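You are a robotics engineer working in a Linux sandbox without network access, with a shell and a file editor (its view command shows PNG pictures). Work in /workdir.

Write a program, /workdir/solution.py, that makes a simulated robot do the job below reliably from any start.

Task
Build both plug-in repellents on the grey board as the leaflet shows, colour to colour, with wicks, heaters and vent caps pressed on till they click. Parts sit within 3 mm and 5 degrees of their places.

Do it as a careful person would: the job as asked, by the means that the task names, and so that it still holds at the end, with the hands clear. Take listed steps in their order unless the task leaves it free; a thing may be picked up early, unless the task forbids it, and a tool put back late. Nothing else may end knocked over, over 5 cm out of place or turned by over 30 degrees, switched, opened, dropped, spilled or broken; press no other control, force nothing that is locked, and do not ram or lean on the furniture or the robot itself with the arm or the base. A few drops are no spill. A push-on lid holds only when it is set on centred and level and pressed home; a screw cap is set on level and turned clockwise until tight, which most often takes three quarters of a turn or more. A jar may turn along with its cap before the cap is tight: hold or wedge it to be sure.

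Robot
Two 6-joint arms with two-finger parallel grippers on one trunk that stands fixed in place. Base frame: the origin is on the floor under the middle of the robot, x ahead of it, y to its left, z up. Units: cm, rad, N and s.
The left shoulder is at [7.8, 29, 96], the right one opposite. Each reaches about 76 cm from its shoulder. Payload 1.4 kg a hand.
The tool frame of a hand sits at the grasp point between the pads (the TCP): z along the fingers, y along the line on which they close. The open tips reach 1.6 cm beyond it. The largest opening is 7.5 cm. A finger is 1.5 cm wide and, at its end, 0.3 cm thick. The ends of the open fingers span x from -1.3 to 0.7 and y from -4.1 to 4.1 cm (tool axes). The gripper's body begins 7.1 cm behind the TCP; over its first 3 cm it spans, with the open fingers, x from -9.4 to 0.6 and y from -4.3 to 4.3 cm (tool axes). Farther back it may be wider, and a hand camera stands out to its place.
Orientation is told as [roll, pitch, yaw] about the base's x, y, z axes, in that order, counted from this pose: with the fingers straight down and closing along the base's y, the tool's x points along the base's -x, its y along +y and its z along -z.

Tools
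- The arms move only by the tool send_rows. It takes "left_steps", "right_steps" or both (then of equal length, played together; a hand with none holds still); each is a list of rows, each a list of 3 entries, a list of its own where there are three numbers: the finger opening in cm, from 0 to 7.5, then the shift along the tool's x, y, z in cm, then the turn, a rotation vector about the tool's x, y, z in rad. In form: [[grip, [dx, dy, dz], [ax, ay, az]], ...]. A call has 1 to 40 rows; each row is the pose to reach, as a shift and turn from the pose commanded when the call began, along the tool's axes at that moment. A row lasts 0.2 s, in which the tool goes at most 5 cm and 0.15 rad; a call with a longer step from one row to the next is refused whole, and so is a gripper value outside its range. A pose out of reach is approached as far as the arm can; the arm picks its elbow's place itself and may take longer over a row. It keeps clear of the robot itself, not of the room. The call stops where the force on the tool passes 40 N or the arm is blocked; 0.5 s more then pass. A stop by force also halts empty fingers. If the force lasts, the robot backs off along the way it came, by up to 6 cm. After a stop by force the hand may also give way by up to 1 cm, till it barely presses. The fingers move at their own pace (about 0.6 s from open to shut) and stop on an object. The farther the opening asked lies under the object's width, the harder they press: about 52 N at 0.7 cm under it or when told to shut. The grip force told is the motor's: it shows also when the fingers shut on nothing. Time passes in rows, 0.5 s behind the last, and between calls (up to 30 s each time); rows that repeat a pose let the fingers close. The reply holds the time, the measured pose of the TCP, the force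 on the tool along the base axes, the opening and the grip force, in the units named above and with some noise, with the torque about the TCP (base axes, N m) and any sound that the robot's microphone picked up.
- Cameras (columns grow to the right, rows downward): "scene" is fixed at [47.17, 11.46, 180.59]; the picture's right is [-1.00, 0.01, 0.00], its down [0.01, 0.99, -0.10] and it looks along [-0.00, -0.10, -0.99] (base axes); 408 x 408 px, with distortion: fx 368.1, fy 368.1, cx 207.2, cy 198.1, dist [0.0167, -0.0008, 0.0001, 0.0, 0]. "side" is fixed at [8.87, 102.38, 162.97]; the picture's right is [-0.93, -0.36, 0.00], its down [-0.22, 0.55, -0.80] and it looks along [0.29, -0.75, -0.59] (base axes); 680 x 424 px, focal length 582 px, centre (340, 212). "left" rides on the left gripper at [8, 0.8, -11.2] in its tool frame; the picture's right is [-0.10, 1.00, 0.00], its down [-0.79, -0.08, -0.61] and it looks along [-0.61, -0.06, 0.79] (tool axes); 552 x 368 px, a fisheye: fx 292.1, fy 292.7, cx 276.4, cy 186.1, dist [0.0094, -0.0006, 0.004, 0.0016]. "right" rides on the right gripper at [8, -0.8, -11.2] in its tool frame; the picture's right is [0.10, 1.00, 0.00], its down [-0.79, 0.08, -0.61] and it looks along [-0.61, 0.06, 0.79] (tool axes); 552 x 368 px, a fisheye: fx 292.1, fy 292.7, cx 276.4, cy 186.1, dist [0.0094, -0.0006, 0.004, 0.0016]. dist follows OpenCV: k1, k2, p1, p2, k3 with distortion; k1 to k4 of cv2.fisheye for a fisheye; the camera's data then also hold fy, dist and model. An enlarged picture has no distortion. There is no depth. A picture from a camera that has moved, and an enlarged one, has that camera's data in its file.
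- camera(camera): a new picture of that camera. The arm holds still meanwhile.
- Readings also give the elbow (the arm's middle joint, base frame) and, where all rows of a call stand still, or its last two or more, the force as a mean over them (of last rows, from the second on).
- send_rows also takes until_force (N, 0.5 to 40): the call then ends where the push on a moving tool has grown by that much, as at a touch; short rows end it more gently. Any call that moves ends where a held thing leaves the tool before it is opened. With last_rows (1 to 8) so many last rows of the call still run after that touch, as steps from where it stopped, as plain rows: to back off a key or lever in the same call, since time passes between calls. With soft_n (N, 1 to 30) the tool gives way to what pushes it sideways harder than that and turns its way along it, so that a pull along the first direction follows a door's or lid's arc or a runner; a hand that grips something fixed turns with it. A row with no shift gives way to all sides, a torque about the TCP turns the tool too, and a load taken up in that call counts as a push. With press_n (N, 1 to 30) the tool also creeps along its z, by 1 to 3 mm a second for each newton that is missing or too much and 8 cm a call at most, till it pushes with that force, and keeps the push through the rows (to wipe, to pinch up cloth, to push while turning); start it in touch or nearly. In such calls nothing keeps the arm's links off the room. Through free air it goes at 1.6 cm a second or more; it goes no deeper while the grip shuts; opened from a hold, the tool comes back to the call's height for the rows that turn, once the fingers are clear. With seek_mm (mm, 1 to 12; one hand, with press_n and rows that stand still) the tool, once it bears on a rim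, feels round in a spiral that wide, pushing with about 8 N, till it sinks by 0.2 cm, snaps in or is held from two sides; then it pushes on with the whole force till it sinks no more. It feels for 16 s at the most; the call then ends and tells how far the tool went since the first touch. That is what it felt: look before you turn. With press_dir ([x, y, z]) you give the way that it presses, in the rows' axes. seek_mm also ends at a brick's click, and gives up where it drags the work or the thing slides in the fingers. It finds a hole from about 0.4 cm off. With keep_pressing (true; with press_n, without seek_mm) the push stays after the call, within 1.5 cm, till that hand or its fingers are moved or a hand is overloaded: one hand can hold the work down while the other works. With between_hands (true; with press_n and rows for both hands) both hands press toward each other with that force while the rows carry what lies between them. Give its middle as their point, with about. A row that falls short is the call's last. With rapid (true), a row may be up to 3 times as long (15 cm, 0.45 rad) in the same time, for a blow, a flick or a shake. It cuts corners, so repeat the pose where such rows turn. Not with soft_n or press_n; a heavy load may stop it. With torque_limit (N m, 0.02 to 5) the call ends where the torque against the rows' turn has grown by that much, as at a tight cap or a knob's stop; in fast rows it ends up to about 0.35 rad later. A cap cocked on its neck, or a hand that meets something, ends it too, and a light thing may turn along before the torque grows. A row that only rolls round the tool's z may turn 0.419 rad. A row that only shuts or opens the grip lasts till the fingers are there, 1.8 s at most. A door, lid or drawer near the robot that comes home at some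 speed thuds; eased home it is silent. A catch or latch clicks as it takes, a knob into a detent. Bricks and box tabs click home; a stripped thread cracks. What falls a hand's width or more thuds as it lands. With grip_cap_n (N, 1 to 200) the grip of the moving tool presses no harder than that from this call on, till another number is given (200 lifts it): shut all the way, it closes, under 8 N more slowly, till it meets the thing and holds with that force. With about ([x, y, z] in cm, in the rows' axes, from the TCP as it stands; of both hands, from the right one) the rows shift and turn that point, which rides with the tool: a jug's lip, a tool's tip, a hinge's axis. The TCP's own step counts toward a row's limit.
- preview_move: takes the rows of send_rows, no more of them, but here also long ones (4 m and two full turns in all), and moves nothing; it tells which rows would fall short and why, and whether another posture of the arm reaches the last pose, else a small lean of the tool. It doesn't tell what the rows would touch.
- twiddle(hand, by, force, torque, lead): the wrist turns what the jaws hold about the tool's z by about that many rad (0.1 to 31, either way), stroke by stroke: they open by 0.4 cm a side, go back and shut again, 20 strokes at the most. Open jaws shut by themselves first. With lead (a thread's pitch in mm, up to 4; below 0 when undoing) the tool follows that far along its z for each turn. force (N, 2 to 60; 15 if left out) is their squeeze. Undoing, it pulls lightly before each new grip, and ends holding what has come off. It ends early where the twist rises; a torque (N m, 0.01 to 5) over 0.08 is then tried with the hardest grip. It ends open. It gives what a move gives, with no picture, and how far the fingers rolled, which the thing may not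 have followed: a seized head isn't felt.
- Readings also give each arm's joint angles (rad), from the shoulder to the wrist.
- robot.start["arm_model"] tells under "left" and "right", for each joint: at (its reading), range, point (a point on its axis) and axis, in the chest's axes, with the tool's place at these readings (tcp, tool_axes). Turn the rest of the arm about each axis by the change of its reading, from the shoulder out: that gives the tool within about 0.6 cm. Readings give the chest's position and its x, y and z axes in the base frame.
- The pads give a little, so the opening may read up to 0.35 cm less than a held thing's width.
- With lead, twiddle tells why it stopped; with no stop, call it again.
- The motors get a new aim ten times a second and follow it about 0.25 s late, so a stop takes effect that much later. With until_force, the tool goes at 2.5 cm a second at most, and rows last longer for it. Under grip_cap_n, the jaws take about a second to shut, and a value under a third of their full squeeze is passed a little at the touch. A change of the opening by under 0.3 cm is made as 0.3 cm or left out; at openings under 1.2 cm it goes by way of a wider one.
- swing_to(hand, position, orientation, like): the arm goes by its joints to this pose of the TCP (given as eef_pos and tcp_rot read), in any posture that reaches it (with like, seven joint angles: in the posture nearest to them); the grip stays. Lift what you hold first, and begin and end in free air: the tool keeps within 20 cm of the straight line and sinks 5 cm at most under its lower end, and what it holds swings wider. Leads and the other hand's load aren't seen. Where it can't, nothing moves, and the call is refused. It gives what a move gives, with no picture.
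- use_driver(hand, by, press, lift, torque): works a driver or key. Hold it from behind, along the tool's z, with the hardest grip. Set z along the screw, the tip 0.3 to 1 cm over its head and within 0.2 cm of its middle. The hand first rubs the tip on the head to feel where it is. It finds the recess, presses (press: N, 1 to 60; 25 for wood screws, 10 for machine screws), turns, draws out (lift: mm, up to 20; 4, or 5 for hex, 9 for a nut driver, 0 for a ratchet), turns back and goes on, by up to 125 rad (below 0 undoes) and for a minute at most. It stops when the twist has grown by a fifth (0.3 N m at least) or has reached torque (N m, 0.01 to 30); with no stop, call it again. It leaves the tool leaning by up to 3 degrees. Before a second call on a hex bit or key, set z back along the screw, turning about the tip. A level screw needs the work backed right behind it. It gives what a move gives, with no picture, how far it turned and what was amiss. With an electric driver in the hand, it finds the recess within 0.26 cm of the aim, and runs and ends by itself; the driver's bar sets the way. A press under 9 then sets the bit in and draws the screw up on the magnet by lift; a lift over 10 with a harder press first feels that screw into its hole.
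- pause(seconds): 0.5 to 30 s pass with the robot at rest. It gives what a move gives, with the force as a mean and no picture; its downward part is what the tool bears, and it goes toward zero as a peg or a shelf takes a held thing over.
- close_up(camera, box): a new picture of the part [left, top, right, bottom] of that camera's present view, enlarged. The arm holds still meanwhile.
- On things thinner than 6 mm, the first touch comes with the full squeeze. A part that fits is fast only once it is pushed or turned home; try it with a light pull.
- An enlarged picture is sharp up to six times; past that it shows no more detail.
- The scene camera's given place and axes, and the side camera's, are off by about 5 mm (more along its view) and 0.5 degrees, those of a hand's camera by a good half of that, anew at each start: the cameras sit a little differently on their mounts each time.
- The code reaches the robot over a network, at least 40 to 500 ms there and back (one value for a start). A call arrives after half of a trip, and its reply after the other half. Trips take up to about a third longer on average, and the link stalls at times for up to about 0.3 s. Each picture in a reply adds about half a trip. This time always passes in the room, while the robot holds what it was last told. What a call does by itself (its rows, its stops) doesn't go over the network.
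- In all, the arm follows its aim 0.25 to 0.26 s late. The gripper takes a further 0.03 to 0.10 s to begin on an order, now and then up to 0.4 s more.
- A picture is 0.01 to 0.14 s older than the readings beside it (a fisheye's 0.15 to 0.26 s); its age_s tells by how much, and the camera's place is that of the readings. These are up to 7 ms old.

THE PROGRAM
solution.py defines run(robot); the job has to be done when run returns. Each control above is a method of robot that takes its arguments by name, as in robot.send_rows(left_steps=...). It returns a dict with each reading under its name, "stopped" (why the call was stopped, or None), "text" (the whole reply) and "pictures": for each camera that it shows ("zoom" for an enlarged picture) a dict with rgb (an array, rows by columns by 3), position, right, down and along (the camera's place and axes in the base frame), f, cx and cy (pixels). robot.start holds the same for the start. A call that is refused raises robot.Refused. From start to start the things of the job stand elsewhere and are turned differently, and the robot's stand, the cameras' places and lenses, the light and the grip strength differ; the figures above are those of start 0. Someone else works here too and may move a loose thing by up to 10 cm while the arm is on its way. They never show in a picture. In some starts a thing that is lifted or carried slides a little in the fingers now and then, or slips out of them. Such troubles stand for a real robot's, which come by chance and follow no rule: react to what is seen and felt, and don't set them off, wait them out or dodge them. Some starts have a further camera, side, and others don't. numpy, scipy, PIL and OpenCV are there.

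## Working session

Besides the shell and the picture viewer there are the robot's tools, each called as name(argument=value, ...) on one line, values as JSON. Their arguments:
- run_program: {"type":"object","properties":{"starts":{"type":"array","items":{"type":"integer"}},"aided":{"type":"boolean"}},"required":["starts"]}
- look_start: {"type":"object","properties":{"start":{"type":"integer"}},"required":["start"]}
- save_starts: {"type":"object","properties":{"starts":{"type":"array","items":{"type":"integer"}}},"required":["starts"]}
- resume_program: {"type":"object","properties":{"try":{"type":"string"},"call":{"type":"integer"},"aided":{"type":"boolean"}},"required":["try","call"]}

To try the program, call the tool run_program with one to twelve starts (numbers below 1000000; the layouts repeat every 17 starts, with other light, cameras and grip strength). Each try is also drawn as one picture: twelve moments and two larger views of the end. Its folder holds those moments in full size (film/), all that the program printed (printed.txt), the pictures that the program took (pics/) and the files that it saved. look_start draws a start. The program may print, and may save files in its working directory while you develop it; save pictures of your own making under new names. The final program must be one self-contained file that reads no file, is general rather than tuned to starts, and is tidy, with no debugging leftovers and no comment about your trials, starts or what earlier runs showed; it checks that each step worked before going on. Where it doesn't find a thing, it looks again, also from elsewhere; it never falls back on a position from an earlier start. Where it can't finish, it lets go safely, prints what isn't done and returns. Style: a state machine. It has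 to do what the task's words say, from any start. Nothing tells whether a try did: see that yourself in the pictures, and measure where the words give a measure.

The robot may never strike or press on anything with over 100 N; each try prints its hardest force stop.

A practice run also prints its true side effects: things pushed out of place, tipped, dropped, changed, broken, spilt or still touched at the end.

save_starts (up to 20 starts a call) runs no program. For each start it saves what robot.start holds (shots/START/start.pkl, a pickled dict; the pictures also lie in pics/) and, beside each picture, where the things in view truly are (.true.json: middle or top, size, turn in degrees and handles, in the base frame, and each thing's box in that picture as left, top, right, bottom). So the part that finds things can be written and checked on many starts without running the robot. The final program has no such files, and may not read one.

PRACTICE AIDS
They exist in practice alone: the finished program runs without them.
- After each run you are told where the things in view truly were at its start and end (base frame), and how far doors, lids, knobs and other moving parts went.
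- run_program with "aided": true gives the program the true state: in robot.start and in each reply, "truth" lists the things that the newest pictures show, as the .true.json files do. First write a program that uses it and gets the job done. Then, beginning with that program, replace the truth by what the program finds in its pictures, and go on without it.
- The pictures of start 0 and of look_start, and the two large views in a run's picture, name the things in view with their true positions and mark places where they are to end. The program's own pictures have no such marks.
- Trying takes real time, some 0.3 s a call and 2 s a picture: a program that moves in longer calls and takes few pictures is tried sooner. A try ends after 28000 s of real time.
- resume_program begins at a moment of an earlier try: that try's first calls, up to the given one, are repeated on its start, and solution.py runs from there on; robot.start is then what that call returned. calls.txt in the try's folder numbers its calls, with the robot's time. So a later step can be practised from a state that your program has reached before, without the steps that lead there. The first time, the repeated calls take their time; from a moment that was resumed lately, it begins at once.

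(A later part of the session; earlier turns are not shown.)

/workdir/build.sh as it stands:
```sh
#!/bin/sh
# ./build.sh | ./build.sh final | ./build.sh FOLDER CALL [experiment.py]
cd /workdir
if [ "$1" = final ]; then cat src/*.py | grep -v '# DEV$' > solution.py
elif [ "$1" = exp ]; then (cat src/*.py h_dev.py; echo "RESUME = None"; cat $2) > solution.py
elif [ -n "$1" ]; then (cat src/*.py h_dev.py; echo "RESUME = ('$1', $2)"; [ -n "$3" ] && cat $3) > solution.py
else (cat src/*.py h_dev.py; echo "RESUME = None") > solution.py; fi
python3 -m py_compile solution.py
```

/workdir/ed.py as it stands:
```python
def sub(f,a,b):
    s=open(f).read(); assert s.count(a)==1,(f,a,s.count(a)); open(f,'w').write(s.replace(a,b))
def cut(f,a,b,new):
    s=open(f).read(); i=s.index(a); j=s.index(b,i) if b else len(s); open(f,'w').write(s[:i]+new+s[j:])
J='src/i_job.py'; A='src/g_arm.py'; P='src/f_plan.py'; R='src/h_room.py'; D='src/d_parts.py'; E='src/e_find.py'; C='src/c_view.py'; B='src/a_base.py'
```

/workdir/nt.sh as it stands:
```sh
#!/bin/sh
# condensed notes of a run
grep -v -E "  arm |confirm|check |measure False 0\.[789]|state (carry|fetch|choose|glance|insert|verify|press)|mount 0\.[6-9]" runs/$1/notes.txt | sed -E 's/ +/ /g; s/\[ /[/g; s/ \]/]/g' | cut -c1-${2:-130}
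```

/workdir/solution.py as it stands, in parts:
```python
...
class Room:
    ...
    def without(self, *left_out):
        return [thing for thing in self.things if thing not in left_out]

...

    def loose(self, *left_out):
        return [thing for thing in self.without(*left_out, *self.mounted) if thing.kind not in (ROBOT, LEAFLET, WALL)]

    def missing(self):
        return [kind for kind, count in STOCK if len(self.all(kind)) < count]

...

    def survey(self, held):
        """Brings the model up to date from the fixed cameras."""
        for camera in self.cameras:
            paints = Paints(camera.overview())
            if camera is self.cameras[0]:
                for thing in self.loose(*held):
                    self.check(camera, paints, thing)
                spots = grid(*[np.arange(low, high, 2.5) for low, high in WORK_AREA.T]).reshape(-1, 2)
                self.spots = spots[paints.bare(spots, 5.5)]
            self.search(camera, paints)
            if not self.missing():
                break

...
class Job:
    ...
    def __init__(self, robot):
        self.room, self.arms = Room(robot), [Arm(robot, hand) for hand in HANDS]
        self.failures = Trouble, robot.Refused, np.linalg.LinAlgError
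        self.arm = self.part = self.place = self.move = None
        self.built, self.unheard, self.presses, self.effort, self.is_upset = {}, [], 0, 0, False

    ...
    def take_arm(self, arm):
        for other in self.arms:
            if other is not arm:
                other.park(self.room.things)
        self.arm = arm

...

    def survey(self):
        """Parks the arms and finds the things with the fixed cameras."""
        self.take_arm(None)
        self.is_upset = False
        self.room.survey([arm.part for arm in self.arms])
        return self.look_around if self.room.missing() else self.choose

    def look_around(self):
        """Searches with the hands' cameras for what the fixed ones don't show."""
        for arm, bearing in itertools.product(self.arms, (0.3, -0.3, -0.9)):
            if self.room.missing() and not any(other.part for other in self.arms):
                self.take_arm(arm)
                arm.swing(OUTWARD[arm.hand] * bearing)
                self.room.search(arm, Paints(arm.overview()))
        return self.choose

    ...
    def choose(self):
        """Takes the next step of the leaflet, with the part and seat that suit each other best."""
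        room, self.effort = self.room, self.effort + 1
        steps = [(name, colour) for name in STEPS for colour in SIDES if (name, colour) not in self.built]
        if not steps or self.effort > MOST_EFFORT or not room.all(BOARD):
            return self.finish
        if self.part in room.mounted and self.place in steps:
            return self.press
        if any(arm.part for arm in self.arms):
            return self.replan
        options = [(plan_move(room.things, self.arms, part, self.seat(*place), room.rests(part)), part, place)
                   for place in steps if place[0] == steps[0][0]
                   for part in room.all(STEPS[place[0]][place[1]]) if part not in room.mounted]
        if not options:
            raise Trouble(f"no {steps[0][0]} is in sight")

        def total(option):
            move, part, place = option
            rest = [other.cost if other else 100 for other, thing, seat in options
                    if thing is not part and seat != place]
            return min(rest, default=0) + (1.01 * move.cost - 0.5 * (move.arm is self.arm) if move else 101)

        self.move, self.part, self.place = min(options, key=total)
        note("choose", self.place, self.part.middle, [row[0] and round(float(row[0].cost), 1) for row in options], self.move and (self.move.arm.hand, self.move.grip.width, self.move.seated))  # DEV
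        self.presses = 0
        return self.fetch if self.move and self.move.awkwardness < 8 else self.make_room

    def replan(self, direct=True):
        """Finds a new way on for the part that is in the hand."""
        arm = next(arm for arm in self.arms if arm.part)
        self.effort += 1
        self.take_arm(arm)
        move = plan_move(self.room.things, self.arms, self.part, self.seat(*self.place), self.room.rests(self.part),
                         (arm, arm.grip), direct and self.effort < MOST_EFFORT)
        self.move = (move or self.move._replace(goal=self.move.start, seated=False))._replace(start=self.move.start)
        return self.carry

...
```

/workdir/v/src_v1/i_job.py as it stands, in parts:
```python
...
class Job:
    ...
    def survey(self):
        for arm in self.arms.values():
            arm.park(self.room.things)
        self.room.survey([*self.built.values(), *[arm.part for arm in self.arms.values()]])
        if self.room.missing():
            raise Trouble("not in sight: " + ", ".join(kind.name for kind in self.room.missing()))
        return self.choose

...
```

run_program(starts=[2000,2001,2002,2003,2004,2005,2006,2007,2008,2009,2010,2011])

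```text
start 2000: the program ran to its end; ended at 463 s after 239 calls; force stops 0; side effects: none; picture: runs/034_start2000/film.png
truly, at the start (base frame, cm): repellent board middle [49.8, 13.5, 77.2], turned 117.0 degrees; refill bottle middle [71.1, 29.4, 76.7], turned -127.0 degrees; refill bottle middle [47.0, -23.2, 76.7], turned -6.0 degrees; wick plug middle [77.5, 21.2, 75.1], turned 134.0 degrees; orange heater middle [69.7, 17.4, 79.7], turned -140.0 degrees; orange vent cap middle [72.3, 39.2, 74.8], turned -130.0 degrees; wick plug middle [26.9, 3.3, 75.1], turned 131.0 degrees; blue heater middle [38.5, -3.1, 79.7], turned -126.0 degrees; blue vent cap middle [30.2, -11.2, 74.8], turned 94.0 degrees; parts block middle [35.9, -1.3, 76.3], turned -126.0 degrees; pink gift box lid flap middle [10.0, -31.5, 74.1], turned to 0.0 degrees (shut 90.0, open 0.0); leaflet middle [69.9, -6.2, 87.3], turned -135.0 degrees
truly, at the end (base frame, cm): repellent board middle [49.8, 13.5, 77.2], turned 117.0 degrees; refill bottle middle [54.2, 9.5, 77.9], turned 172.0 degrees; refill bottle middle [49.0, 19.3, 77.9], turned -2.0 degrees; wick plug middle [54.2, 9.5, 79.4], turned -99.0 degrees; orange heater middle [52.1, 8.5, 81.4], turned 117.0 degrees; orange vent cap middle [54.1, 9.5, 84.3], turned -149.0 degrees; wick plug middle [49.0, 19.3, 79.4], turned 131.0 degrees; blue heater middle [47.1, 18.3, 81.4], turned 117.0 degrees; blue vent cap middle [49.0, 19.3, 84.3], turned 142.0 degrees; leaflet middle [11.4, -65.1, 87.3], turned -135.0 degrees; pink gift box right back ear middle [5.1, -52.3, 74.1], turned to 0.0 degrees (shut 90.0, open 0.0); pink gift box right lid wing middle [11.2, -44.8, 74.1], turned to 0.0 degrees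 (shut 90.0, open 0.0); pink gift box back wall middle [-2.8, -44.3, 74.1], turned to -0.0 degrees (shut 90.0, open 0.0); pink gift box right side middle [-1.8, -59.2, 74.1], turned to 0.0 degrees (shut 90.0, open 0.0); pink gift box lid middle [3.7, -37.7, 74.1], turned to 0.0 degrees (shut 90.0, open 0.0); pink gift box middle [-9.8, -51.2, 74.1], turned -45.0 degrees
truly, parts that move: pink gift box lid flap turns from 90 (shut) to 0 (open) degrees: 0 at the start, 0 to 0 on the way, 0 at the end; pink gift box right lid wing turns from 90 (shut) to 0 (open) degrees: 0 at the start, 0 to 0 on the way, 0 at the end; pink gift box right back ear turns from 90 (shut) to 0 (open) degrees: 0 at the start, 0 to 0 on the way, 0 at the end; pink gift box back wall turns from 90 (shut) to 0 (open) degrees: -0 at the start, -0 to -0 on the way, -0 at the end; pink gift box right side turns from 90 (shut) to 0 (open) degrees: 0 at the start, 0 to 0 on the way, 0 at the end; pink gift box lid turns from 90 (shut) to 0 (open) degrees: 0 at the start, 0 to 0 on the way, 0 at the end
Both repellents are built.

start 2001: the program ran to its end; ended at 468 s after 224 calls; force stops 0; side effects: none; picture: runs/034_start2001/film.png
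truly, at the start (base frame, cm): repellent board middle [55.4, 6.8, 77.2], turned -85.0 degrees; refill bottle middle [57.9, 33.6, 76.7], turned 113.0 degrees; refill bottle middle [36.6, -13.5, 76.7], turned -46.0 degrees; wick plug middle [38.0, 4.9, 75.1], turned -155.0 degrees; orange heater middle [56.4, 24.2, 79.7], turned -95.0 degrees; orange vent cap middle [36.6, 34.2, 74.8], turned -58.0 degrees; wick plug middle [41.6, -5.0, 75.1], turned -20.0 degrees; blue heater middle [55.2, -14.0, 79.7], turned -88.0 degrees; blue vent cap middle [39.7, -31.0, 74.8], turned 148.0 degrees; parts block middle [52.0, -14.1, 76.3], turned -88.0 degrees; parts block middle [53.2, 24.5, 76.3], turned -95.0 degrees
truly, at the end (base frame, cm): repellent board middle [55.4, 6.8, 77.2], turned -85.0 degrees; refill bottle middle [53.0, 12.1, 77.9], turned 127.0 degrees; refill bottle middle [54.0, 1.2, 77.9], turned 9.0 degrees; wick plug middle [53.0, 12.1, 79.4], turned -89.0 degrees; orange heater middle [55.1, 12.3, 81.4], turned -85.0 degrees; orange vent cap middle [52.9, 12.1, 84.3], turned -87.0 degrees; wick plug middle [54.0, 1.2, 79.4], turned -135.0 degrees; blue heater middle [56.1, 1.3, 81.4], turned -84.0 degrees; blue vent cap middle [54.0, 1.1, 84.3], turned -175.0 degrees
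truly, parts that move: pink gift box lid flap turns from 90 (shut) to 0 (open) degrees: 0 at the start, 0 to 0 on the way, 0 at the end; pink gift box left lid wing turns from 90 (shut) to 0 (open) degrees: 0 at the start, 0 to 0 on the way, 0 at the end; pink gift box lid turns from 90 (shut) to 0 (open) degrees: 0 at the start, 0 to 0 on the way, 0 at the end; pink gift box right lid wing turns from 90 (shut) to 0 (open) degrees: 0 at the start, 0 to 0 on the way, 0 at the end; pink gift box left back ear turns from 90 (shut) to 0 (open) degrees: 0 at the start, 0 to 0 on the way, 0 at the end; pink gift box back wall turns from 90 (shut) to 0 (open) degrees: -0 at the start, -0 to -0 on the way, -0 at the end
Both repellents are built.

start 2002: the program ran to its end; ended at 446 s after 223 calls; force stops 0; side effects: none; picture: runs/034_start2002/film.png
truly, at the start (base frame, cm): repellent board middle [53.9, 5.1, 77.2], turned -137.0 degrees; refill bottle middle [47.0, 20.3, 76.7], turned -162.0 degrees; refill bottle middle [44.4, -26.5, 76.7], turned -156.0 degrees; wick plug middle [42.3, 8.4, 75.1], turned 21.0 degrees; orange heater middle [69.8, 20.2, 79.7], turned -144.0 degrees; orange vent cap middle [80.5, 33.4, 74.8], turned 148.0 degrees; wick plug middle [32.5, -14.0, 75.1], turned 19.0 degrees; blue heater middle [44.0, -7.2, 79.7], turned -135.0 degrees; blue vent cap middle [29.8, -3.7, 74.8], turned 153.0 degrees; parts block middle [41.7, -4.9, 76.3], turned -135.0 degrees; pink gift box lid flap middle [10.0, -31.5, 74.1], turned to 0.0 degrees (shut 90.0, open 0.0); pink gift box right lid wing middle [11.2, -44.8, 74.1], turned to 0.0 degrees (shut 90.0, open 0.0)
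truly, at the end (base frame, cm): repellent board middle [53.9, 5.1, 77.2], turned -137.0 degrees; refill bottle middle [56.6, 10.3, 77.9], turned 162.0 degrees; refill bottle middle [48.5, 2.7, 77.9], turned -103.0 degrees; wick plug middle [48.5, 2.7, 79.4], turned 127.0 degrees; orange heater middle [58.0, 8.7, 81.4], turned -137.0 degrees; orange vent cap middle [56.5, 10.3, 84.3], turned 112.0 degrees; wick plug middle [56.6, 10.3, 79.4], turned 59.0 degrees; blue heater middle [50.0, 1.1, 81.4], turned -136.0 degrees; blue vent cap middle [48.5, 2.7, 84.3], turned -176.0 degrees; leaflet middle [11.4, -65.1, 87.3], turned -135.0 degrees; pink gift box right back ear middle [5.1, -52.3, 74.1], turned to 0.0 degrees (shut 90.0, open 0.0); pink gift box right side middle [-1.8, -59.2, 74.1], turned to 0.0 degrees (shut 90.0, open 0.0); pink gift box right lid wing middle [11.2, -44.8, 74.1], turned to 0.0 degrees (shut 90.0, open 0.0); pink gift box back wall middle [-2.9, -44.3, 74.1], turned to -0.0 degrees (shut 90.0, open 0.0); pink gift box lid middle [3.7, -37.7, 74.1], turned to 0.0 degrees (shut 90.0, open 0.0); pink gift box middle [-9.8, -51.2, 74.1], turned -45.0 degrees
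truly, parts that move: pink gift box lid flap turns from 90 (shut) to 0 (open) degrees: 0 at the start, 0 to 0 on the way, 0 at the end; pink gift box right lid wing turns from 90 (shut) to 0 (open) degrees: 0 at the start, 0 to 0 on the way, 0 at the end; pink gift box right front ear turns from 90 (shut) to 0 (open) degrees: -0 at the start, -0 to -0 on the way, -0 at the end; pink gift box front wall turns from 90 (shut) to 0 (open) degrees: -0 at the start, -0 to -0 on the way, -0 at the end; pink gift box left side turns from 90 (shut) to 0 (open) degrees: 0 at the start, 0 to 0 on the way, 0 at the end; pink gift box right back ear turns from 90 (shut) to 0 (open) degrees: 0 at the start, 0 to 0 on the way, 0 at the end; pink gift box right side turns from 90 (shut) to 0 (open) degrees: 0 at the start, 0 to 0 on the way, 0 at the end; pink gift box back wall turns from 90 (shut) to 0 (open) degrees: -0 at the start, -0 to -0 on the way, -0 at the end
Both repellents are built.

start 2003: the program ran to its end; ended at 416 s after 238 calls; force stops 0; side effects: none; picture: runs/034_start2003/film.png
truly, at the start (base frame, cm): repellent board middle [54.6, 7.8, 77.2], turned -90.0 degrees; refill bottle middle [51.6, 33.6, 76.7], turned -178.0 degrees; refill bottle middle [52.3, -28.1, 76.7], turned -141.0 degrees; wick plug middle [61.9, 31.8, 75.1], turned 152.0 degrees; orange heater middle [50.7, 24.0, 79.7], turned -94.0 degrees; orange vent cap middle [65.5, 40.4, 74.8], turned -58.0 degrees; wick plug middle [41.0, 3.6, 75.1], turned 73.0 degrees; blue heater middle [56.2, -14.3, 79.7], turned -87.0 degrees; blue vent cap middle [39.4, -9.6, 74.8], turned -30.0 degrees; parts block middle [53.0, -14.4, 76.3], turned -87.0 degrees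; parts block middle [47.5, 24.2, 76.3], turned -94.0 degrees
truly, at the end (base frame, cm): repellent board middle [54.6, 7.8, 77.2], turned -90.0 degrees; refill bottle middle [52.6, 13.4, 77.9], turned -169.0 degrees; refill bottle middle [52.7, 2.2, 77.9], turned -134.0 degrees; wick plug middle [52.6, 13.4, 79.4], turned -156.0 degrees; orange heater middle [54.8, 13.3, 81.4], turned -90.0 degrees; orange vent cap middle [52.6, 13.3, 84.3], turned -89.0 degrees; wick plug middle [52.7, 2.2, 79.4], turned 153.0 degrees; blue heater middle [54.9, 2.2, 81.4], turned -88.0 degrees; blue vent cap middle [52.7, 2.1, 84.3], turned -10.0 degrees
truly, parts that move: pink gift box lid flap turns from 90 (shut) to 0 (open) degrees: 0 at the start, 0 to 0 on the way, 0 at the end; pink gift box lid turns from 90 (shut) to 0 (open) degrees: 0 at the start, 0 to 0 on the way, 0 at the end; pink gift box right lid wing turns from 90 (shut) to 0 (open) degrees: 0 at the start, 0 to 0 on the way, 0 at the end; pink gift box left lid wing turns from 90 (shut) to 0 (open) degrees: 0 at the start, 0 to 0 on the way, 0 at the end
Trouble: the wick slipped in the fingers
Both repellents are built.

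start 2004: the program ran to its end; ended at 501 s after 225 calls; force stops 0; side effects: none; picture: runs/034_start2004/film.png
truly, at the start (base frame, cm): repellent board middle [45.2, 4.1, 77.2], turned -95.0 degrees; refill bottle middle [32.3, 37.0, 76.7], turned -166.0 degrees; refill bottle middle [41.4, -22.1, 76.7], turned 104.0 degrees; wick plug middle [48.0, 33.8, 75.1], turned 147.0 degrees; orange heater middle [45.9, 24.8, 79.7], turned -97.0 degrees; orange vent cap middle [29.2, 28.9, 74.8], turned -109.0 degrees; wick plug middle [47.3, -29.5, 75.1], turned 90.0 degrees; blue heater middle [47.3, -14.5, 79.7], turned -89.0 degrees; blue vent cap middle [31.8, -4.7, 74.8], turned 24.0 degrees; parts block middle [44.1, -14.6, 76.3], turned -89.0 degrees; parts block middle [42.7, 25.2, 76.3], turned -97.0 degrees; leaflet middle [63.9, 5.0, 87.3], turned -90.0 degrees; pink gift box lid flap middle [39.3, -55.2, 74.1], turned to 0.0 degrees (shut 90.0, open 0.0)
truly, at the end (base frame, cm): repellent board middle [45.2, 4.1, 77.2], turned -95.0 degrees; refill bottle middle [43.8, 9.9, 77.9], turned 138.0 degrees; refill bottle middle [42.8, -1.2, 77.9], turned 38.0 degrees; wick plug middle [42.8, -1.2, 79.4], turned -170.0 degrees; orange heater middle [45.9, 9.6, 81.4], turned -96.0 degrees; orange vent cap middle [43.7, 9.9, 84.3], turned 143.0 degrees; wick plug middle [43.8, 9.9, 79.4], turned 158.0 degrees; blue heater middle [44.9, -1.4, 81.4], turned -95.0 degrees; blue vent cap middle [42.7, -1.2, 84.3], turned -30.0 degrees; pink gift box left lid wing middle [29.0, -63.8, 74.1], turned to 0.0 degrees (shut 90.0, open 0.0)
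truly, parts that move: pink gift box lid flap turns from 90 (shut) to 0 (open) degrees: 0 at the start, 0 to 0 on the way, 0 at the end; pink gift box left lid wing turns from 90 (shut) to 0 (open) degrees: 0 at the start, 0 to 0 on the way, 0 at the end; pink gift box lid turns from 90 (shut) to 0 (open) degrees: 0 at the start, 0 to 0 on the way, 0 at the end; pink gift box right lid wing turns from 90 (shut) to 0 (open) degrees: 0 at the start, 0 to 0 on the way, 0 at the end; pink gift box right back ear turns from 90 (shut) to 0 (open) degrees: 0 at the start, 0 to 0 on the way, 0 at the end
Both repellents are built.

start 2005: the program ran to its end; ended at 433 s after 219 calls; force stops 0; side effects: none; picture: runs/034_start2005/film.png
truly, at the start (base frame, cm): repellent board middle [47.9, 16.9, 77.2], turned -3.0 degrees; refill bottle middle [43.2, 48.6, 76.7], turned -122.0 degrees; refill bottle middle [55.6, -23.8, 76.7], turned 116.0 degrees; wick plug middle [41.9, 4.5, 75.1], turned 75.0 degrees; orange heater middle [59.0, 34.1, 79.7], turned -63.0 degrees; orange vent cap middle [67.8, 44.7, 74.8], turned 151.0 degrees; wick plug middle [53.2, -16.0, 75.1], turned -111.0 degrees; blue heater middle [61.4, -3.8, 79.7], turned -114.0 degrees; blue vent cap middle [42.2, -13.9, 74.8], turned 177.0 degrees; parts block middle [58.5, -2.5, 76.3], turned -114.0 degrees; parts block middle [56.1, 32.6, 76.3], turned -63.0 degrees
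truly, at the end (base frame, cm): repellent board middle [47.9, 16.9, 77.2], turned -3.0 degrees; refill bottle middle [53.3, 14.6, 77.9], turned 157.0 degrees; refill bottle middle [42.4, 15.2, 77.9], turned -176.0 degrees; wick plug middle [42.4, 15.2, 79.4], turned -63.0 degrees; orange heater middle [42.4, 17.4, 81.4], turned -3.0 degrees; orange vent cap middle [42.3, 15.2, 84.3], turned 117.0 degrees; wick plug middle [53.3, 14.6, 79.4], turned -70.0 degrees; blue heater middle [53.4, 16.8, 81.4], turned -3.0 degrees; blue vent cap middle [53.3, 14.6, 84.3], turned -148.0 degrees
truly, parts that move: pink gift box lid flap turns from 90 (shut) to 0 (open) degrees: 0 at the start, 0 to 0 on the way, 0 at the end; pink gift box lid turns from 90 (shut) to 0 (open) degrees: 0 at the start, 0 to 0 on the way, 0 at the end; pink gift box right lid wing turns from 90 (shut) to 0 (open) degrees: 0 at the start, 0 to 0 on the way, 0 at the end; pink gift box left lid wing turns from 90 (shut) to 0 (open) degrees: 0 at the start, 0 to 0 on the way, 0 at the end; pink gift box back wall turns from 90 (shut) to 0 (open) degrees: -0 at the start, -0 to -0 on the way, -0 at the end
Both repellents are built.

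start 2006: the program ran to its end; ended at 457 s after 248 calls; force stops 0; side effects: none; picture: runs/034_start2006/film.png
truly, at the start (base frame, cm): repellent board middle [53.1, 6.1, 77.2], turned 105.0 degrees; refill bottle middle [43.9, 37.7, 76.7], turned -81.0 degrees; refill bottle middle [65.3, -25.0, 76.7], turned -135.0 degrees; wick plug middle [37.1, 22.2, 75.1], turned -18.0 degrees; orange heater middle [55.6, 24.0, 79.7], turned -84.0 degrees; orange vent cap middle [37.3, 32.3, 74.8], turned -55.0 degrees; wick plug middle [37.1, 14.0, 75.1], turned 23.0 degrees; blue heater middle [51.2, -16.5, 79.7], turned -98.0 degrees; blue vent cap middle [39.3, 5.6, 74.8], turned 43.0 degrees; parts block middle [52.4, 23.7, 76.3], turned -84.0 degrees; parts block middle [48.0, -16.0, 76.3], turned -98.0 degrees; leaflet middle [73.3, 3.5, 87.3], turned -90.0 degrees
truly, at the end (base frame, cm): repellent board middle [53.1, 6.1, 77.2], turned 105.0 degrees; refill bottle middle [53.5, 11.9, 77.9], turned -137.0 degrees; refill bottle middle [56.5, 1.3, 77.9], turned -59.0 degrees; wick plug middle [56.5, 1.3, 79.4], turned -146.0 degrees; orange heater middle [54.3, 0.7, 81.4], turned 105.0 degrees; orange vent cap middle [56.4, 1.3, 84.3], turned -97.0 degrees; wick plug middle [53.5, 11.9, 79.4], turned -148.0 degrees; blue heater middle [51.4, 11.3, 81.4], turned 105.0 degrees; blue vent cap middle [53.6, 11.8, 84.3], turned 72.0 degrees
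truly, parts that move: pink gift box lid flap turns from 90 (shut) to 0 (open) degrees: 0 at the start, 0 to 0 on the way, 0 at the end; pink gift box right lid wing turns from 90 (shut) to 0 (open) degrees: 0 at the start, 0 to 0 on the way, 0 at the end; pink gift box lid turns from 90 (shut) to 0 (open) degrees: 0 at the start, 0 to 0 on the way, 0 at the end
Trouble: the heater slipped in the fingers
Both repellents are built.

start 2007: the program ran to its end; ended at 484 s after 224 calls; force stops 0; side effects: none; picture: runs/034_start2007/film.png
truly, at the start (base frame, cm): repellent board middle [53.5, 15.6, 77.2], turned -92.0 degrees; refill bottle middle [43.3, 54.4, 76.7], turned 77.0 degrees; refill bottle middle [37.0, 19.3, 76.7], turned -115.0 degrees; wick plug middle [37.8, 29.8, 75.1], turned 42.0 degrees; orange heater middle [55.5, 33.4, 79.7], turned -90.0 degrees; orange vent cap middle [51.2, 43.1, 74.8], turned -133.0 degrees; wick plug middle [54.5, -25.8, 75.1], turned -142.0 degrees; blue heater middle [56.3, -2.5, 79.7], turned -85.0 degrees; blue vent cap middle [38.6, 7.9, 74.8], turned -50.0 degrees; parts block middle [53.1, -2.8, 76.3], turned -85.0 degrees; parts block middle [52.3, 33.4, 76.3], turned -90.0 degrees
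truly, at the end (base frame, cm): repellent board middle [53.5, 15.6, 77.2], turned -92.0 degrees; refill bottle middle [51.5, 10.2, 77.9], turned 84.0 degrees; refill bottle middle [51.8, 21.1, 77.9], turned -98.0 degrees; wick plug middle [51.8, 21.1, 79.4], turned -131.0 degrees; orange heater middle [54.0, 21.1, 81.4], turned -93.0 degrees; orange vent cap middle [51.8, 21.3, 84.3], turned -144.0 degrees; wick plug middle [51.5, 10.2, 79.4], turned -114.0 degrees; blue heater middle [53.5, 10.1, 81.4], turned -92.0 degrees; blue vent cap middle [51.3, 10.2, 84.3], turned -23.0 degrees
truly, parts that move: pink gift box lid flap turns from 90 (shut) to 0 (open) degrees: 0 at the start, 0 to 0 on the way, 0 at the end; pink gift box right lid wing turns from 90 (shut) to 0 (open) degrees: 0 at the start, 0 to 0 on the way, 0 at the end; pink gift box lid turns from 90 (shut) to 0 (open) degrees: 0 at the start, 0 to 0 on the way, 0 at the end; pink gift box left lid wing turns from 90 (shut) to 0 (open) degrees: 0 at the start, 0 to 0 on the way, 0 at the end; pink gift box back wall turns from 90 (shut) to 0 (open) degrees: -0 at the start, -0 to -0 on the way, -0 at the end; pink gift box right back ear turns from 90 (shut) to 0 (open) degrees: 0 at the start, 0 to 0 on the way, 0 at the end
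Trouble: the bottle is not where it was
Both repellents are built.

start 2008: the program ran to its end; ended at 454 s after 209 calls; force stops 0; side effects: none; picture: runs/034_start2008/film.png
truly, at the start (base frame, cm): repellent board middle [44.3, 5.0, 77.2], turned -90.0 degrees; refill bottle middle [33.9, 19.4, 76.7], turned -159.0 degrees; refill bottle middle [54.5, -26.0, 76.7], turned 179.0 degrees; wick plug middle [30.0, -7.5, 75.1], turned -121.0 degrees; orange heater middle [45.5, 28.2, 79.7], turned -93.0 degrees; orange vent cap middle [51.1, 36.1, 74.8], turned -68.0 degrees; wick plug middle [44.9, -24.9, 75.1], turned 175.0 degrees; blue heater middle [46.4, -16.3, 79.7], turned -98.0 degrees; blue vent cap middle [27.2, 3.5, 74.8], turned -151.0 degrees; pink gift box lid flap middle [39.3, -55.2, 74.1], turned to 0.0 degrees (shut 90.0, open 0.0); pink gift box left lid wing middle [29.0, -63.8, 74.1], turned to 0.0 degrees (shut 90.0, open 0.0); parts block middle [42.3, 28.4, 76.3], turned -93.0 degrees; pink gift box lid middle [39.3, -64.0, 74.1], turned to 0.0 degrees (shut 90.0, open 0.0); pink gift box left back ear middle [28.0, -73.4, 74.1], turned to 0.0 degrees (shut 90.0, open 0.0); pink gift box right lid wing middle [49.6, -63.8, 74.1], turned to 0.0 degrees (shut 90.0, open 0.0); pink gift box back wall middle [39.3, -73.3, 74.1], turned to -0.0 degrees (shut 90.0, open 0.0)
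truly, at the end (base frame, cm): repellent board middle [44.3, 5.0, 77.2], turned -90.0 degrees; refill bottle middle [42.4, 10.6, 77.9], turned -129.0 degrees; refill bottle middle [42.4, -0.6, 77.9], turned -160.0 degrees; wick plug middle [42.4, -0.6, 79.4], turned -163.0 degrees; orange heater middle [44.5, 10.5, 81.4], turned -90.0 degrees; orange vent cap middle [42.3, 10.5, 84.3], turned -106.0 degrees; wick plug middle [42.4, 10.6, 79.4], turned -72.0 degrees; blue heater middle [44.5, -0.5, 81.4], turned -89.0 degrees; blue vent cap middle [42.3, -0.6, 84.3], turned -129.0 degrees
truly, parts that move: pink gift box lid flap turns from 90 (shut) to 0 (open) degrees: 0 at the start, 0 to 0 on the way, 0 at the end; pink gift box left lid wing turns from 90 (shut) to 0 (open) degrees: 0 at the start, 0 to 0 on the way, 0 at the end; pink gift box lid turns from 90 (shut) to 0 (open) degrees: 0 at the start, 0 to 0 on the way, 0 at the end; pink gift box left back ear turns from 90 (shut) to 0 (open) degrees: 0 at the start, 0 to 0 on the way, 0 at the end; pink gift box right lid wing turns from 90 (shut) to 0 (open) degrees: 0 at the start, 0 to 0 on the way, 0 at the end; pink gift box back wall turns from 90 (shut) to 0 (open) degrees: -0 at the start, -0 to -0 on the way, -0 at the end
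Both repellents are built.

start 2009: the program ran to its end; ended at 525 s after 282 calls; force stops 0; side effects: none; picture: runs/034_start2009/film.png
truly, at the start (base frame, cm): repellent board middle [52.3, 3.8, 77.2], turned 88.0 degrees; refill bottle middle [44.5, 33.4, 76.7], turned 55.0 degrees; refill bottle middle [54.1, -22.6, 76.7], turned -98.0 degrees; wick plug middle [39.3, 21.3, 75.1], turned -19.0 degrees; orange heater middle [56.2, 24.0, 79.7], turned -90.0 degrees; orange vent cap middle [54.3, 33.7, 74.8], turned -64.0 degrees; wick plug middle [40.8, 9.5, 75.1], turned 117.0 degrees; blue heater middle [56.2, -14.0, 79.7], turned -90.0 degrees; blue vent cap middle [47.1, -29.6, 74.8], turned 7.0 degrees; pink gift box left lid wing middle [39.0, -63.8, 74.1], turned to 0.0 degrees (shut 90.0, open 0.0); parts block middle [53.0, 24.0, 76.3], turned -90.0 degrees; pink gift box lid flap middle [49.3, -55.2, 74.1], turned to 0.0 degrees (shut 90.0, open 0.0); pink gift box lid middle [49.3, -64.0, 74.1], turned to 0.0 degrees (shut 90.0, open 0.0); pink gift box left back ear middle [38.0, -73.4, 74.1], turned to 0.0 degrees (shut 90.0, open 0.0); parts block middle [53.0, -14.0, 76.3], turned -90.0 degrees; pink gift box back wall middle [49.3, -73.3, 74.1], turned to -0.0 degrees (shut 90.0, open 0.0)
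truly, at the end (base frame, cm): repellent board middle [52.3, 3.8, 77.2], turned 88.0 degrees; refill bottle middle [54.5, 9.4, 77.9], turned 46.0 degrees; refill bottle middle [54.0, -1.6, 77.9], turned -129.0 degrees; wick plug middle [54.0, -1.6, 79.4], turned -167.0 degrees; orange heater middle [51.9, -1.7, 81.4], turned 88.0 degrees; orange vent cap middle [54.1, -1.7, 84.3], turned -97.0 degrees; wick plug middle [54.5, 9.4, 79.4], turned -131.0 degrees; blue heater middle [52.3, 9.3, 81.4], turned 88.0 degrees; blue vent cap middle [54.5, 9.3, 84.3], turned 65.0 degrees
truly, parts that move: pink gift box left lid wing turns from 90 (shut) to 0 (open) degrees: 0 at the start, 0 to 0 on the way, 0 at the end; pink gift box lid flap turns from 90 (shut) to 0 (open) degrees: 0 at the start, 0 to 0 on the way, 0 at the end; pink gift box lid turns from 90 (shut) to 0 (open) degrees: 0 at the start, 0 to 0 on the way, 0 at the end; pink gift box left back ear turns from 90 (shut) to 0 (open) degrees: 0 at the start, 0 to 0 on the way, 0 at the end; pink gift box back wall turns from 90 (shut) to 0 (open) degrees: -0 at the start, -0 to -0 on the way, -0 at the end; pink gift box right lid wing turns from 90 (shut) to 0 (open) degrees: 0 at the start, 0 to 0 on the way, 0 at the end
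Trouble: the fingers missed the bottle
Both repellents are built.

start 2010: the program ran to its end; ended at 381 s after 213 calls; force stops 0; side effects: none; picture: runs/034_start2010/film.png
truly, at the start (base frame, cm): repellent board middle [54.0, 2.3, 77.2], turned -78.0 degrees; refill bottle middle [61.3, 33.7, 76.7], turned -62.0 degrees; refill bottle middle [59.8, -15.0, 76.7], turned 81.0 degrees; wick plug middle [39.8, 41.6, 75.1], turned 111.0 degrees; orange heater middle [47.4, 21.0, 79.7], turned -115.0 degrees; orange vent cap middle [51.2, 33.8, 74.8], turned 88.0 degrees; wick plug middle [38.6, 5.9, 75.1], turned -32.0 degrees; blue heater middle [49.4, -15.9, 79.7], turned -75.0 degrees; blue vent cap middle [37.7, -6.9, 74.8], turned 124.0 degrees; parts block middle [46.3, -16.7, 76.3], turned -75.0 degrees; parts block middle [44.5, 22.4, 76.3], turned -115.0 degrees
truly, at the end (base frame, cm): repellent board middle [54.0, 2.3, 77.2], turned -78.0 degrees; refill bottle middle [51.0, 7.3, 77.9], turned -53.0 degrees; refill bottle middle [53.3, -3.5, 77.9], turned 61.0 degrees; wick plug middle [51.0, 7.3, 79.4], turned -121.0 degrees; orange heater middle [53.1, 7.8, 81.4], turned -78.0 degrees; orange vent cap middle [50.9, 7.3, 84.3], turned 49.0 degrees; wick plug middle [53.3, -3.5, 79.4], turned 139.0 degrees; blue heater middle [55.3, -3.0, 81.4], turned -77.0 degrees; blue vent cap middle [53.2, -3.5, 84.3], turned 116.0 degrees
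truly, parts that move: pink gift box lid flap turns from 90 (shut) to 0 (open) degrees: 0 at the start, 0 to 0 on the way, 0 at the end
Both repellents are built.

start 2011: the program ran to its end; ended at 320 s after 202 calls; force stops 0; side effects: none; picture: runs/034_start2011/film.png
truly, at the start (base frame, cm): repellent board middle [46.2, 6.2, 77.2], turned -79.0 degrees; refill bottle middle [56.3, 37.8, 76.7], turned 167.0 degrees; refill bottle middle [67.1, -29.2, 76.7], turned -174.0 degrees; wick plug middle [65.4, 31.8, 75.1], turned -67.0 degrees; orange heater middle [47.1, 24.0, 79.7], turned -84.0 degrees; orange vent cap middle [46.9, 35.7, 74.8], turned 160.0 degrees; wick plug middle [41.5, -20.0, 75.1], turned -12.0 degrees; blue heater middle [52.9, -13.0, 79.7], turned -91.0 degrees; blue vent cap middle [51.1, -26.1, 74.8], turned 20.0 degrees; parts block middle [43.9, 23.6, 76.3], turned -84.0 degrees; pink gift box left lid wing middle [39.0, -63.8, 74.1], turned to 0.0 degrees (shut 90.0, open 0.0); pink gift box lid flap middle [49.3, -55.2, 74.1], turned to 0.0 degrees (shut 90.0, open 0.0); pink gift box left back ear middle [38.0, -73.4, 74.1], turned to 0.0 degrees (shut 90.0, open 0.0); pink gift box lid middle [49.3, -64.0, 74.1], turned to 0.0 degrees (shut 90.0, open 0.0)
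truly, at the end (base frame, cm): repellent board middle [46.2, 6.2, 77.2], turned -79.0 degrees; refill bottle middle [43.4, 11.3, 77.9], turned 168.0 degrees; refill bottle middle [45.4, 0.5, 77.9], turned -153.0 degrees; wick plug middle [43.4, 11.3, 79.4], turned -124.0 degrees; orange heater middle [45.5, 11.7, 81.4], turned -80.0 degrees; orange vent cap middle [43.3, 11.3, 84.3], turned 121.0 degrees; wick plug middle [45.4, 0.5, 79.4], turned 138.0 degrees; blue heater middle [47.5, 0.8, 81.4], turned -79.0 degrees; blue vent cap middle [45.4, 0.4, 84.3], turned 52.0 degrees
truly, parts that move: pink gift box left lid wing turns from 90 (shut) to 0 (open) degrees: 0 at the start, 0 to 0 on the way, 0 at the end; pink gift box lid flap turns from 90 (shut) to 0 (open) degrees: 0 at the start, 0 to 0 on the way, 0 at the end; pink gift box left back ear turns from 90 (shut) to 0 (open) degrees: 0 at the start, 0 to 0 on the way, 0 at the end; pink gift box lid turns from 90 (shut) to 0 (open) degrees: 0 at the start, 0 to 0 on the way, 0 at the end; pink gift box right lid wing turns from 90 (shut) to 0 (open) degrees: 0 at the start, 0 to 0 on the way, 0 at the end; pink gift box right back ear turns from 90 (shut) to 0 (open) degrees: 0 at the start, 0 to 0 on the way, 0 at the end
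Both repellents are built.
```

```bash
cd /workdir; rm -rf src_034; cp -r src src_034; for s in 2003 2006 2007 2009; do echo == $s; ./nt.sh 034_start$s 140 | grep -B9 -A9 TROUBLE | head -24; done; for s in $(seq 2000 2011); do echo -n "$s: "; grep HEARD runs/034_start$s/notes.txt | sed -E 's/.*HEARD //' | sort | uniq -c | tr '\n' ';' | tr -s ' ' | cut -c1-200; echo; done
```

```text
== 2003
[90 160s 643] measure True 0.64
[90 160s 643] held [-0.13 -0.04 -0.17] [-0.32 0.33 -1.58]
[92 164s 659] set down [-0.02 0.11 0.55] [-0.84 -0.14 0.56]
[93 167s 669] set down [-0.05 0.1 0.21] [1.64 0.15 7.11]
[95 170s 679] choose ('wick', 'orange') [44.44 49.61 75.15] [2.4] ('left', 2.3, True)
[97 177s 695] sight wick True 0.86 [-0.58 -0.66 0.06] [2.26 1.32 -0.64] [1. -0. 0.05]
[99 179s 701] sight wick False 0.84 [0.09 -0.2 -0.11] [0.43 0.24 -0.45] [1. -0. 0.01]
[101 181s 707] down None [-0.09 -0.01 -0.17] [-1.3 -0.6 1.8]
[102 183s 711] gripped 2.21 26.5 [0.16 -0.04 0.09]
[104 186s 724] TROUBLE the wick slipped in the fingers
[104 186s 724] state recover
[106 188s 729] state survey
[109 193s 751] choose ('wick', 'orange') [44.6 55.07 75.05] [2.3] ('left', 2.3, True)
[111 203s 768] sight wick True 0.87 [0.25 0.52 0.06] [-12.31 -2.87 -4.87] [1. -0.01 -0.02]
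[111 203s 769] choose ('wick', 'orange') [44.6 55.07 75.15] [5.7] ('left', 2.3, True)
[113 206s 778] sight wick False 0.9 [-0.23 0.16 0.17] [-1.28 -0.31 0.25] [1. -0. -0.02]
[115 209s 784] down None [-0.06 -0.01 0.06] [-1.7 -0.5 0.1]
[116 210s 789] gripped 2.21 26.6 [-0.01 -0.02 -0.02]
[119 217s 820] sight board False 0.88 [-0.08 0.23 -0.36] [-0.83 0.11 -0.44] [0.01 -0. 1.]
== 2006
[107 195s 760] HEARD snap
[107 195s 760] push 19 [0.31 -0.46 16.55] [54.65 11.41 82.5] True
[108 196s 767] eased [-0.08 0.04 -0.12] [-1. 0.4 3.4]
[110 198s 774] sight board False 0.86 [0.01 -0.04 0.02] [0.11 -0.14 -0.12] [0. -0. 1.]
[110 198s 774] seated [0.03 -0.06 -0.04] [0.1 0.14 -0.] 0.07
[111 198s 780] choose ('heater', 'orange') [56.76 23.57 79.7] [5.4, 4.8] ('left', 3.6, False)
[113 204s 793] sight heater False 0.85 [-0.09 0.17 -0.05] [0.37 -0.26 -0.02] [-0.01 0.01 1.]
[115 207s 801] down None [-0.13 -0.06 0.08] [-0.3 0.5 1.]
[116 208s 806] gripped 3.55 29.7 [-0.1 -0.08 -0.05]
[117 210s 813] TROUBLE the heater slipped in the fingers
[117 210s 813] state recover
[119 212s 819] state survey
[122 218s 841] choose ('heater', 'blue') [52.15 -16.8 79.7] [5.7, 4.8] ('right', 3.6, False)
[124 229s 866] sight heater False 0.83 [-0.18 -0.18 -0.31] [-0.61 0.48 0.08] [0.01 -0.01 1.]
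[128 234s 877] down None [-0.05 -0.01 -0.25] [2.3 0.5 -0.4]
[129 236s 884] gripped 3.55 30.9 [0.08 -0.01 -0.06]
[131 242s 911] state set_down
[132 242s 915] sight block False 0.9 [-0.14 0.2 -0.08] [0.24 0.11 0.57] [0. 0. 1.]
[133 242s 919] measure True 0.85
== 2007
[0 0s 0] state survey
[14 12s 98] choose ('bottle', 'orange') [43.18 53.43 76.7] [0.3, 0.3, 0.3, 0.3] ('left', 3.5, True)
[17 40s 122] sight bottle False 0.06 [0.01 0.6 0.27] [-0.04 -0.28 0.03] [0. -0. 1.]
[17 40s 122] TROUBLE the bottle is not where it was
[17 40s 122] state recover
[18 44s 127] state survey
[21 49s 148] choose ('bottle', 'orange') [36.91 18.33 76.7] [0.3, 0.3, 0.3, 0.4] ('left', 3.5, True)
[23 60s 170] sight bottle False 0.85 [0.08 1.11 0.16] [0.36 -0.89 0.05] [0.01 0.01 1.]
[25 62s 176] sight bottle False 0.75 [0.02 0.01 0.] [-0.27 -0.18 0.02] [0. -0. 1.]
[27 66s 185] down None [0.04 0.12 -0.02] [-0.2 -0.2 0.9]
[28 68s 192] gripped 3.43 27.1 [0.11 0.13 0.08]
[31 72s 211] sight board False 0.87 [0.21 -0.02 -0.46] [0.86 0.93 0.26] [-0.01 -0.02 1.]
[31 72s 211] held [-0.25 0.02 0.28] [-0.11 0.57 0.06]
== 2009
[27 44s 151] align [-0.01 -0.02 1.81] 0.16
[28 46s 160] lowered False [0.32 -0.12 0.14] [-2.1 0.4 6.3]
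[31 48s 168] sight board False 0.9 [-0.02 -0.14 0.09] [-0.07 -0.07 -0.1] [-0. -0. 1.]
[31 48s 168] seated [0.19 0.02 0.1] [0.79 -1. -0.] 0.2
[32 48s 170] choose ('bottle', 'orange') [54.77 -22.44 76.7] [2.5] ('right', 1.55, True)
[36 61s 205] sight bottle False 0.88 [-0.08 0.17 1.32] [0.63 -6.14 0.01] [0.11 -0.01 0.99]
[38 63s 209] sight bottle False 0.82 [-0.03 0.07 -0.04] [-0.26 -0.74 0.01] [0.01 -0.01 1.]
[40 66s 214] down None [-0.08 -0.08 0.] [-1.6 -0.4 0.8]
[41 68s 219] gripped 0.0 41.5 [0.03 -0.13 0.03]
[42 69s 222] TROUBLE the fingers missed the bottle
[42 69s 222] state recover
[43 70s 225] state survey
[46 76s 242] choose ('bottle', 'orange') [55.5 -22.52 76.7] [2.5] ('right', 1.55, True)
[48 83s 258] sight bottle False 0.89 [0.1 -0.19 0.16] [1.15 0.92 -0.01] [0. 0.03 1.]
[50 86s 264] down None [0.02 0.02 0.05] [-0.6 -0.2 0.1]
[51 87s 269] gripped 1.39 30.8 [-0.01 0.09 0.13]
[54 92s 292] sight board False 0.91 [0.08 0.22 -0.13] [-1.13 0.47 1.16] [-0.02 0.01 1.]
[54 92s 292] held [-0.09 -0.01 0.17] [-0.04 0.3 0.06]
[54 92s 292] align [-0.4 0.46 6.63] 0.65
2000:  6 snap;

2001:  6 snap;

2002:  6 snap;

2003:  6 snap;

2004:  6 snap;

2005:  6 snap;

2006:  6 snap;

2007:  6 snap;

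2008:  6 snap;

2009:  6 snap;

2010:  6 snap;

2011:  6 snap;
```

View /workdir/runs/034_start2006/film.png

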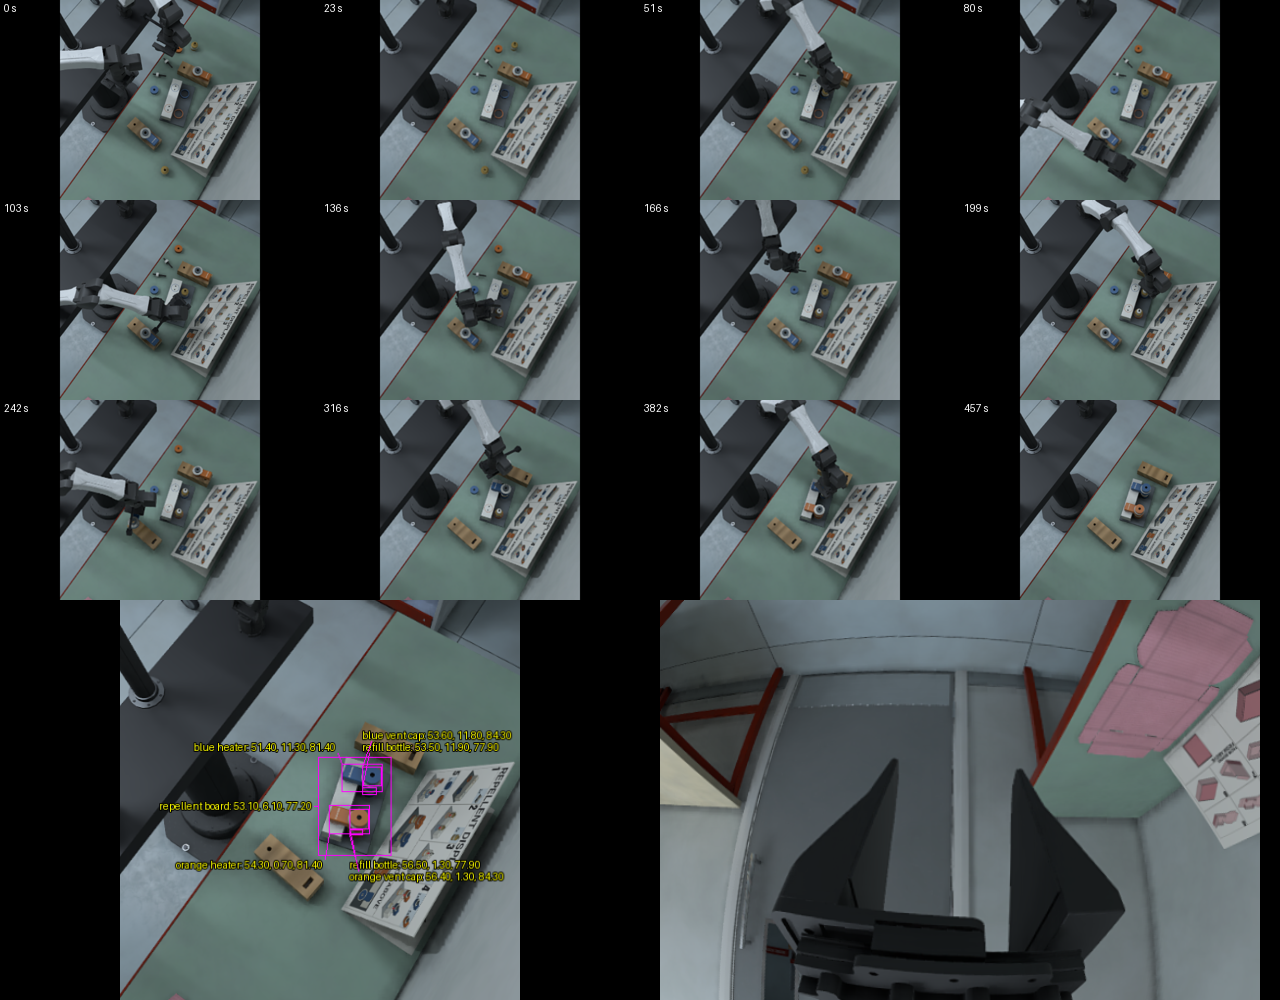

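```bash
cd /workdir && cat > e45.py <<'E'
from ed import *
sub(J,'self.failures = Trouble, robot.Refused, np.linalg.LinAlgError','self.failures = Trouble, robot.Refused, np.linalg.LinAlgError, ValueError, LookupError, cv2.error')
sub(J,'self.room.survey([arm.part for arm in self.arms])','self.room.survey()')
sub(J,'if self.room.missing() and not any(other.part for other in self.arms):','if self.room.missing():')
sub(J,'''        if any(arm.part for arm in self.arms):
            return self.replan
''','')
sub(J,'''        arm = next(arm for arm in self.arms if arm.part)
        self.effort += 1
        self.take_arm(arm)
''','''        arm, self.effort = self.arm, self.effort + 1
''')
sub(R,'def survey(self, held):','def survey(self):')
sub(R,'for thing in self.loose(*held):','for thing in self.loose():')
sub(R,'''    def loose(self, *left_out):
        return [thing for thing in self.without(*left_out, *self.mounted) if''','''    def loose(self):
        return [thing for thing in self.without(*self.mounted) if''')
E
python3 e45.py && grep -n "loose(" src/*.py | grep -v fit_loose; ./build.sh final && python3 lint.py solution.py; ./build.sh; ls runs/034_start2006 | grep -v '^fit' ; cat runs/034_start2009/notes.txt | sed -n '/^\[32 /,/^\[52 /p' | cut -c1-190; ls runs/034_start2009 | grep -E 'fit0(3[3-9]|4)'
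```

```text
src/h_room.py:70:    def loose(self):
src/h_room.py:157:        others = self.without(thing, *[other for other in self.loose() if other.handled and rests_on(other, thing)])
src/h_room.py:177:                for thing in self.loose():
src/h_room.py:187:        places = np.array([thing.middle[:2] for thing in self.loose()])
unused def __len__
attrs never read set()
undefined set()
long lines 0 of 2150
calls.txt
film
film.png
log.txt
notes.txt
pics
printed.txt
snaps.pkl
solution.py
[32 48s 170] state choose
[32 48s 170] choose ('bottle', 'orange') [ 54.77 -22.44  76.7 ] [2.5] ('right', 1.55, True)
[32 48s 170] state fetch
[35 61s 202] mount 0.92 [ 0.1   0.27 -0.08]
[36 61s 205] sight bottle False 0.88 [-0.08  0.17  1.32] [ 0.63 -6.14  0.01] [ 0.11 -0.01  0.99]
[36 61s 205]   arm right [ 0.94 -0.09 -1.31] [-0.63  6.14 -0.  ] q [ 0.15  0.6   1.56  0.46 -0.   -0.01] [ 5.03 -0.15  0.18]
[38 63s 209] sight bottle False 0.82 [-0.03  0.07 -0.04] [-0.26 -0.74  0.01] [ 0.01 -0.01  1.  ]
[38 63s 209]   arm right [ 1.15 -0.19 -1.49] [-0.39  6.88  0.04] q [ 0.16  0.5   1.76  0.25 -0.01 -0.01] [ 5.6  -0.34  0.44]
[40 66s 214] down None [-0.08 -0.08  0.  ] [-1.6 -0.4  0.8]
[41 68s 219] gripped 0.0 41.5 [ 0.03 -0.13  0.03]
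[42 69s 222] TROUBLE the fingers missed the bottle
[42 69s 222] state recover
[43 70s 225] state survey
[45 76s 238] check board 0.62 [0. 0. 0.]
[45 76s 238] check block 0.71 [0. 0. 0.]
[45 76s 239] check block 0.7 [0. 0. 0.]
[45 76s 239] check heater 0.76 [0. 0. 0.]
[45 76s 239] check heater 0.78 [0. 0. 0.]
[45 76s 239] check cap 0.74 [0. 0. 0.]
[45 76s 239] check cap 0.94 [0. 0. 0.]
[46 76s 241] confirm bottle 0.77 0.62 [ 55.5  -22.52  76.7 ] [0. 0. 1.]
[46 76s 241] check bottle 0.6 [ 0.73 -0.08  0.  ]
[46 76s 241] check wick 0.88 [0. 0. 0.]
[46 76s 241] check wick 0.87 [0. 0. 0.]
[46 76s 241] state choose
[46 76s 242] choose ('bottle', 'orange') [ 55.5  -22.52  76.7 ] [2.5] ('right', 1.55, True)
[46 76s 242] state fetch
[48 83s 258] sight bottle False 0.89 [ 0.1  -0.19  0.16] [ 1.15  0.92 -0.01] [0.   0.03 1.  ]
[48 83s 258]   arm right [ 0.75  0.23 -1.28] [-1.44  6.06 -0.12] q [ 0.13  0.64  1.43  0.66 -0.25 -0.7 ] [5.81 0.22 0.4 ]
[50 86s 264] down None [0.02 0.02 0.05] [-0.6 -0.2  0.1]
[51 87s 269] gripped 1.39 30.8 [-0.01  0.09  0.13]
[52 89s 275] state carry
fit036_009_bottle.jpg
fit038_010_bottle.jpg
fit048_011_bottle.jpg
```

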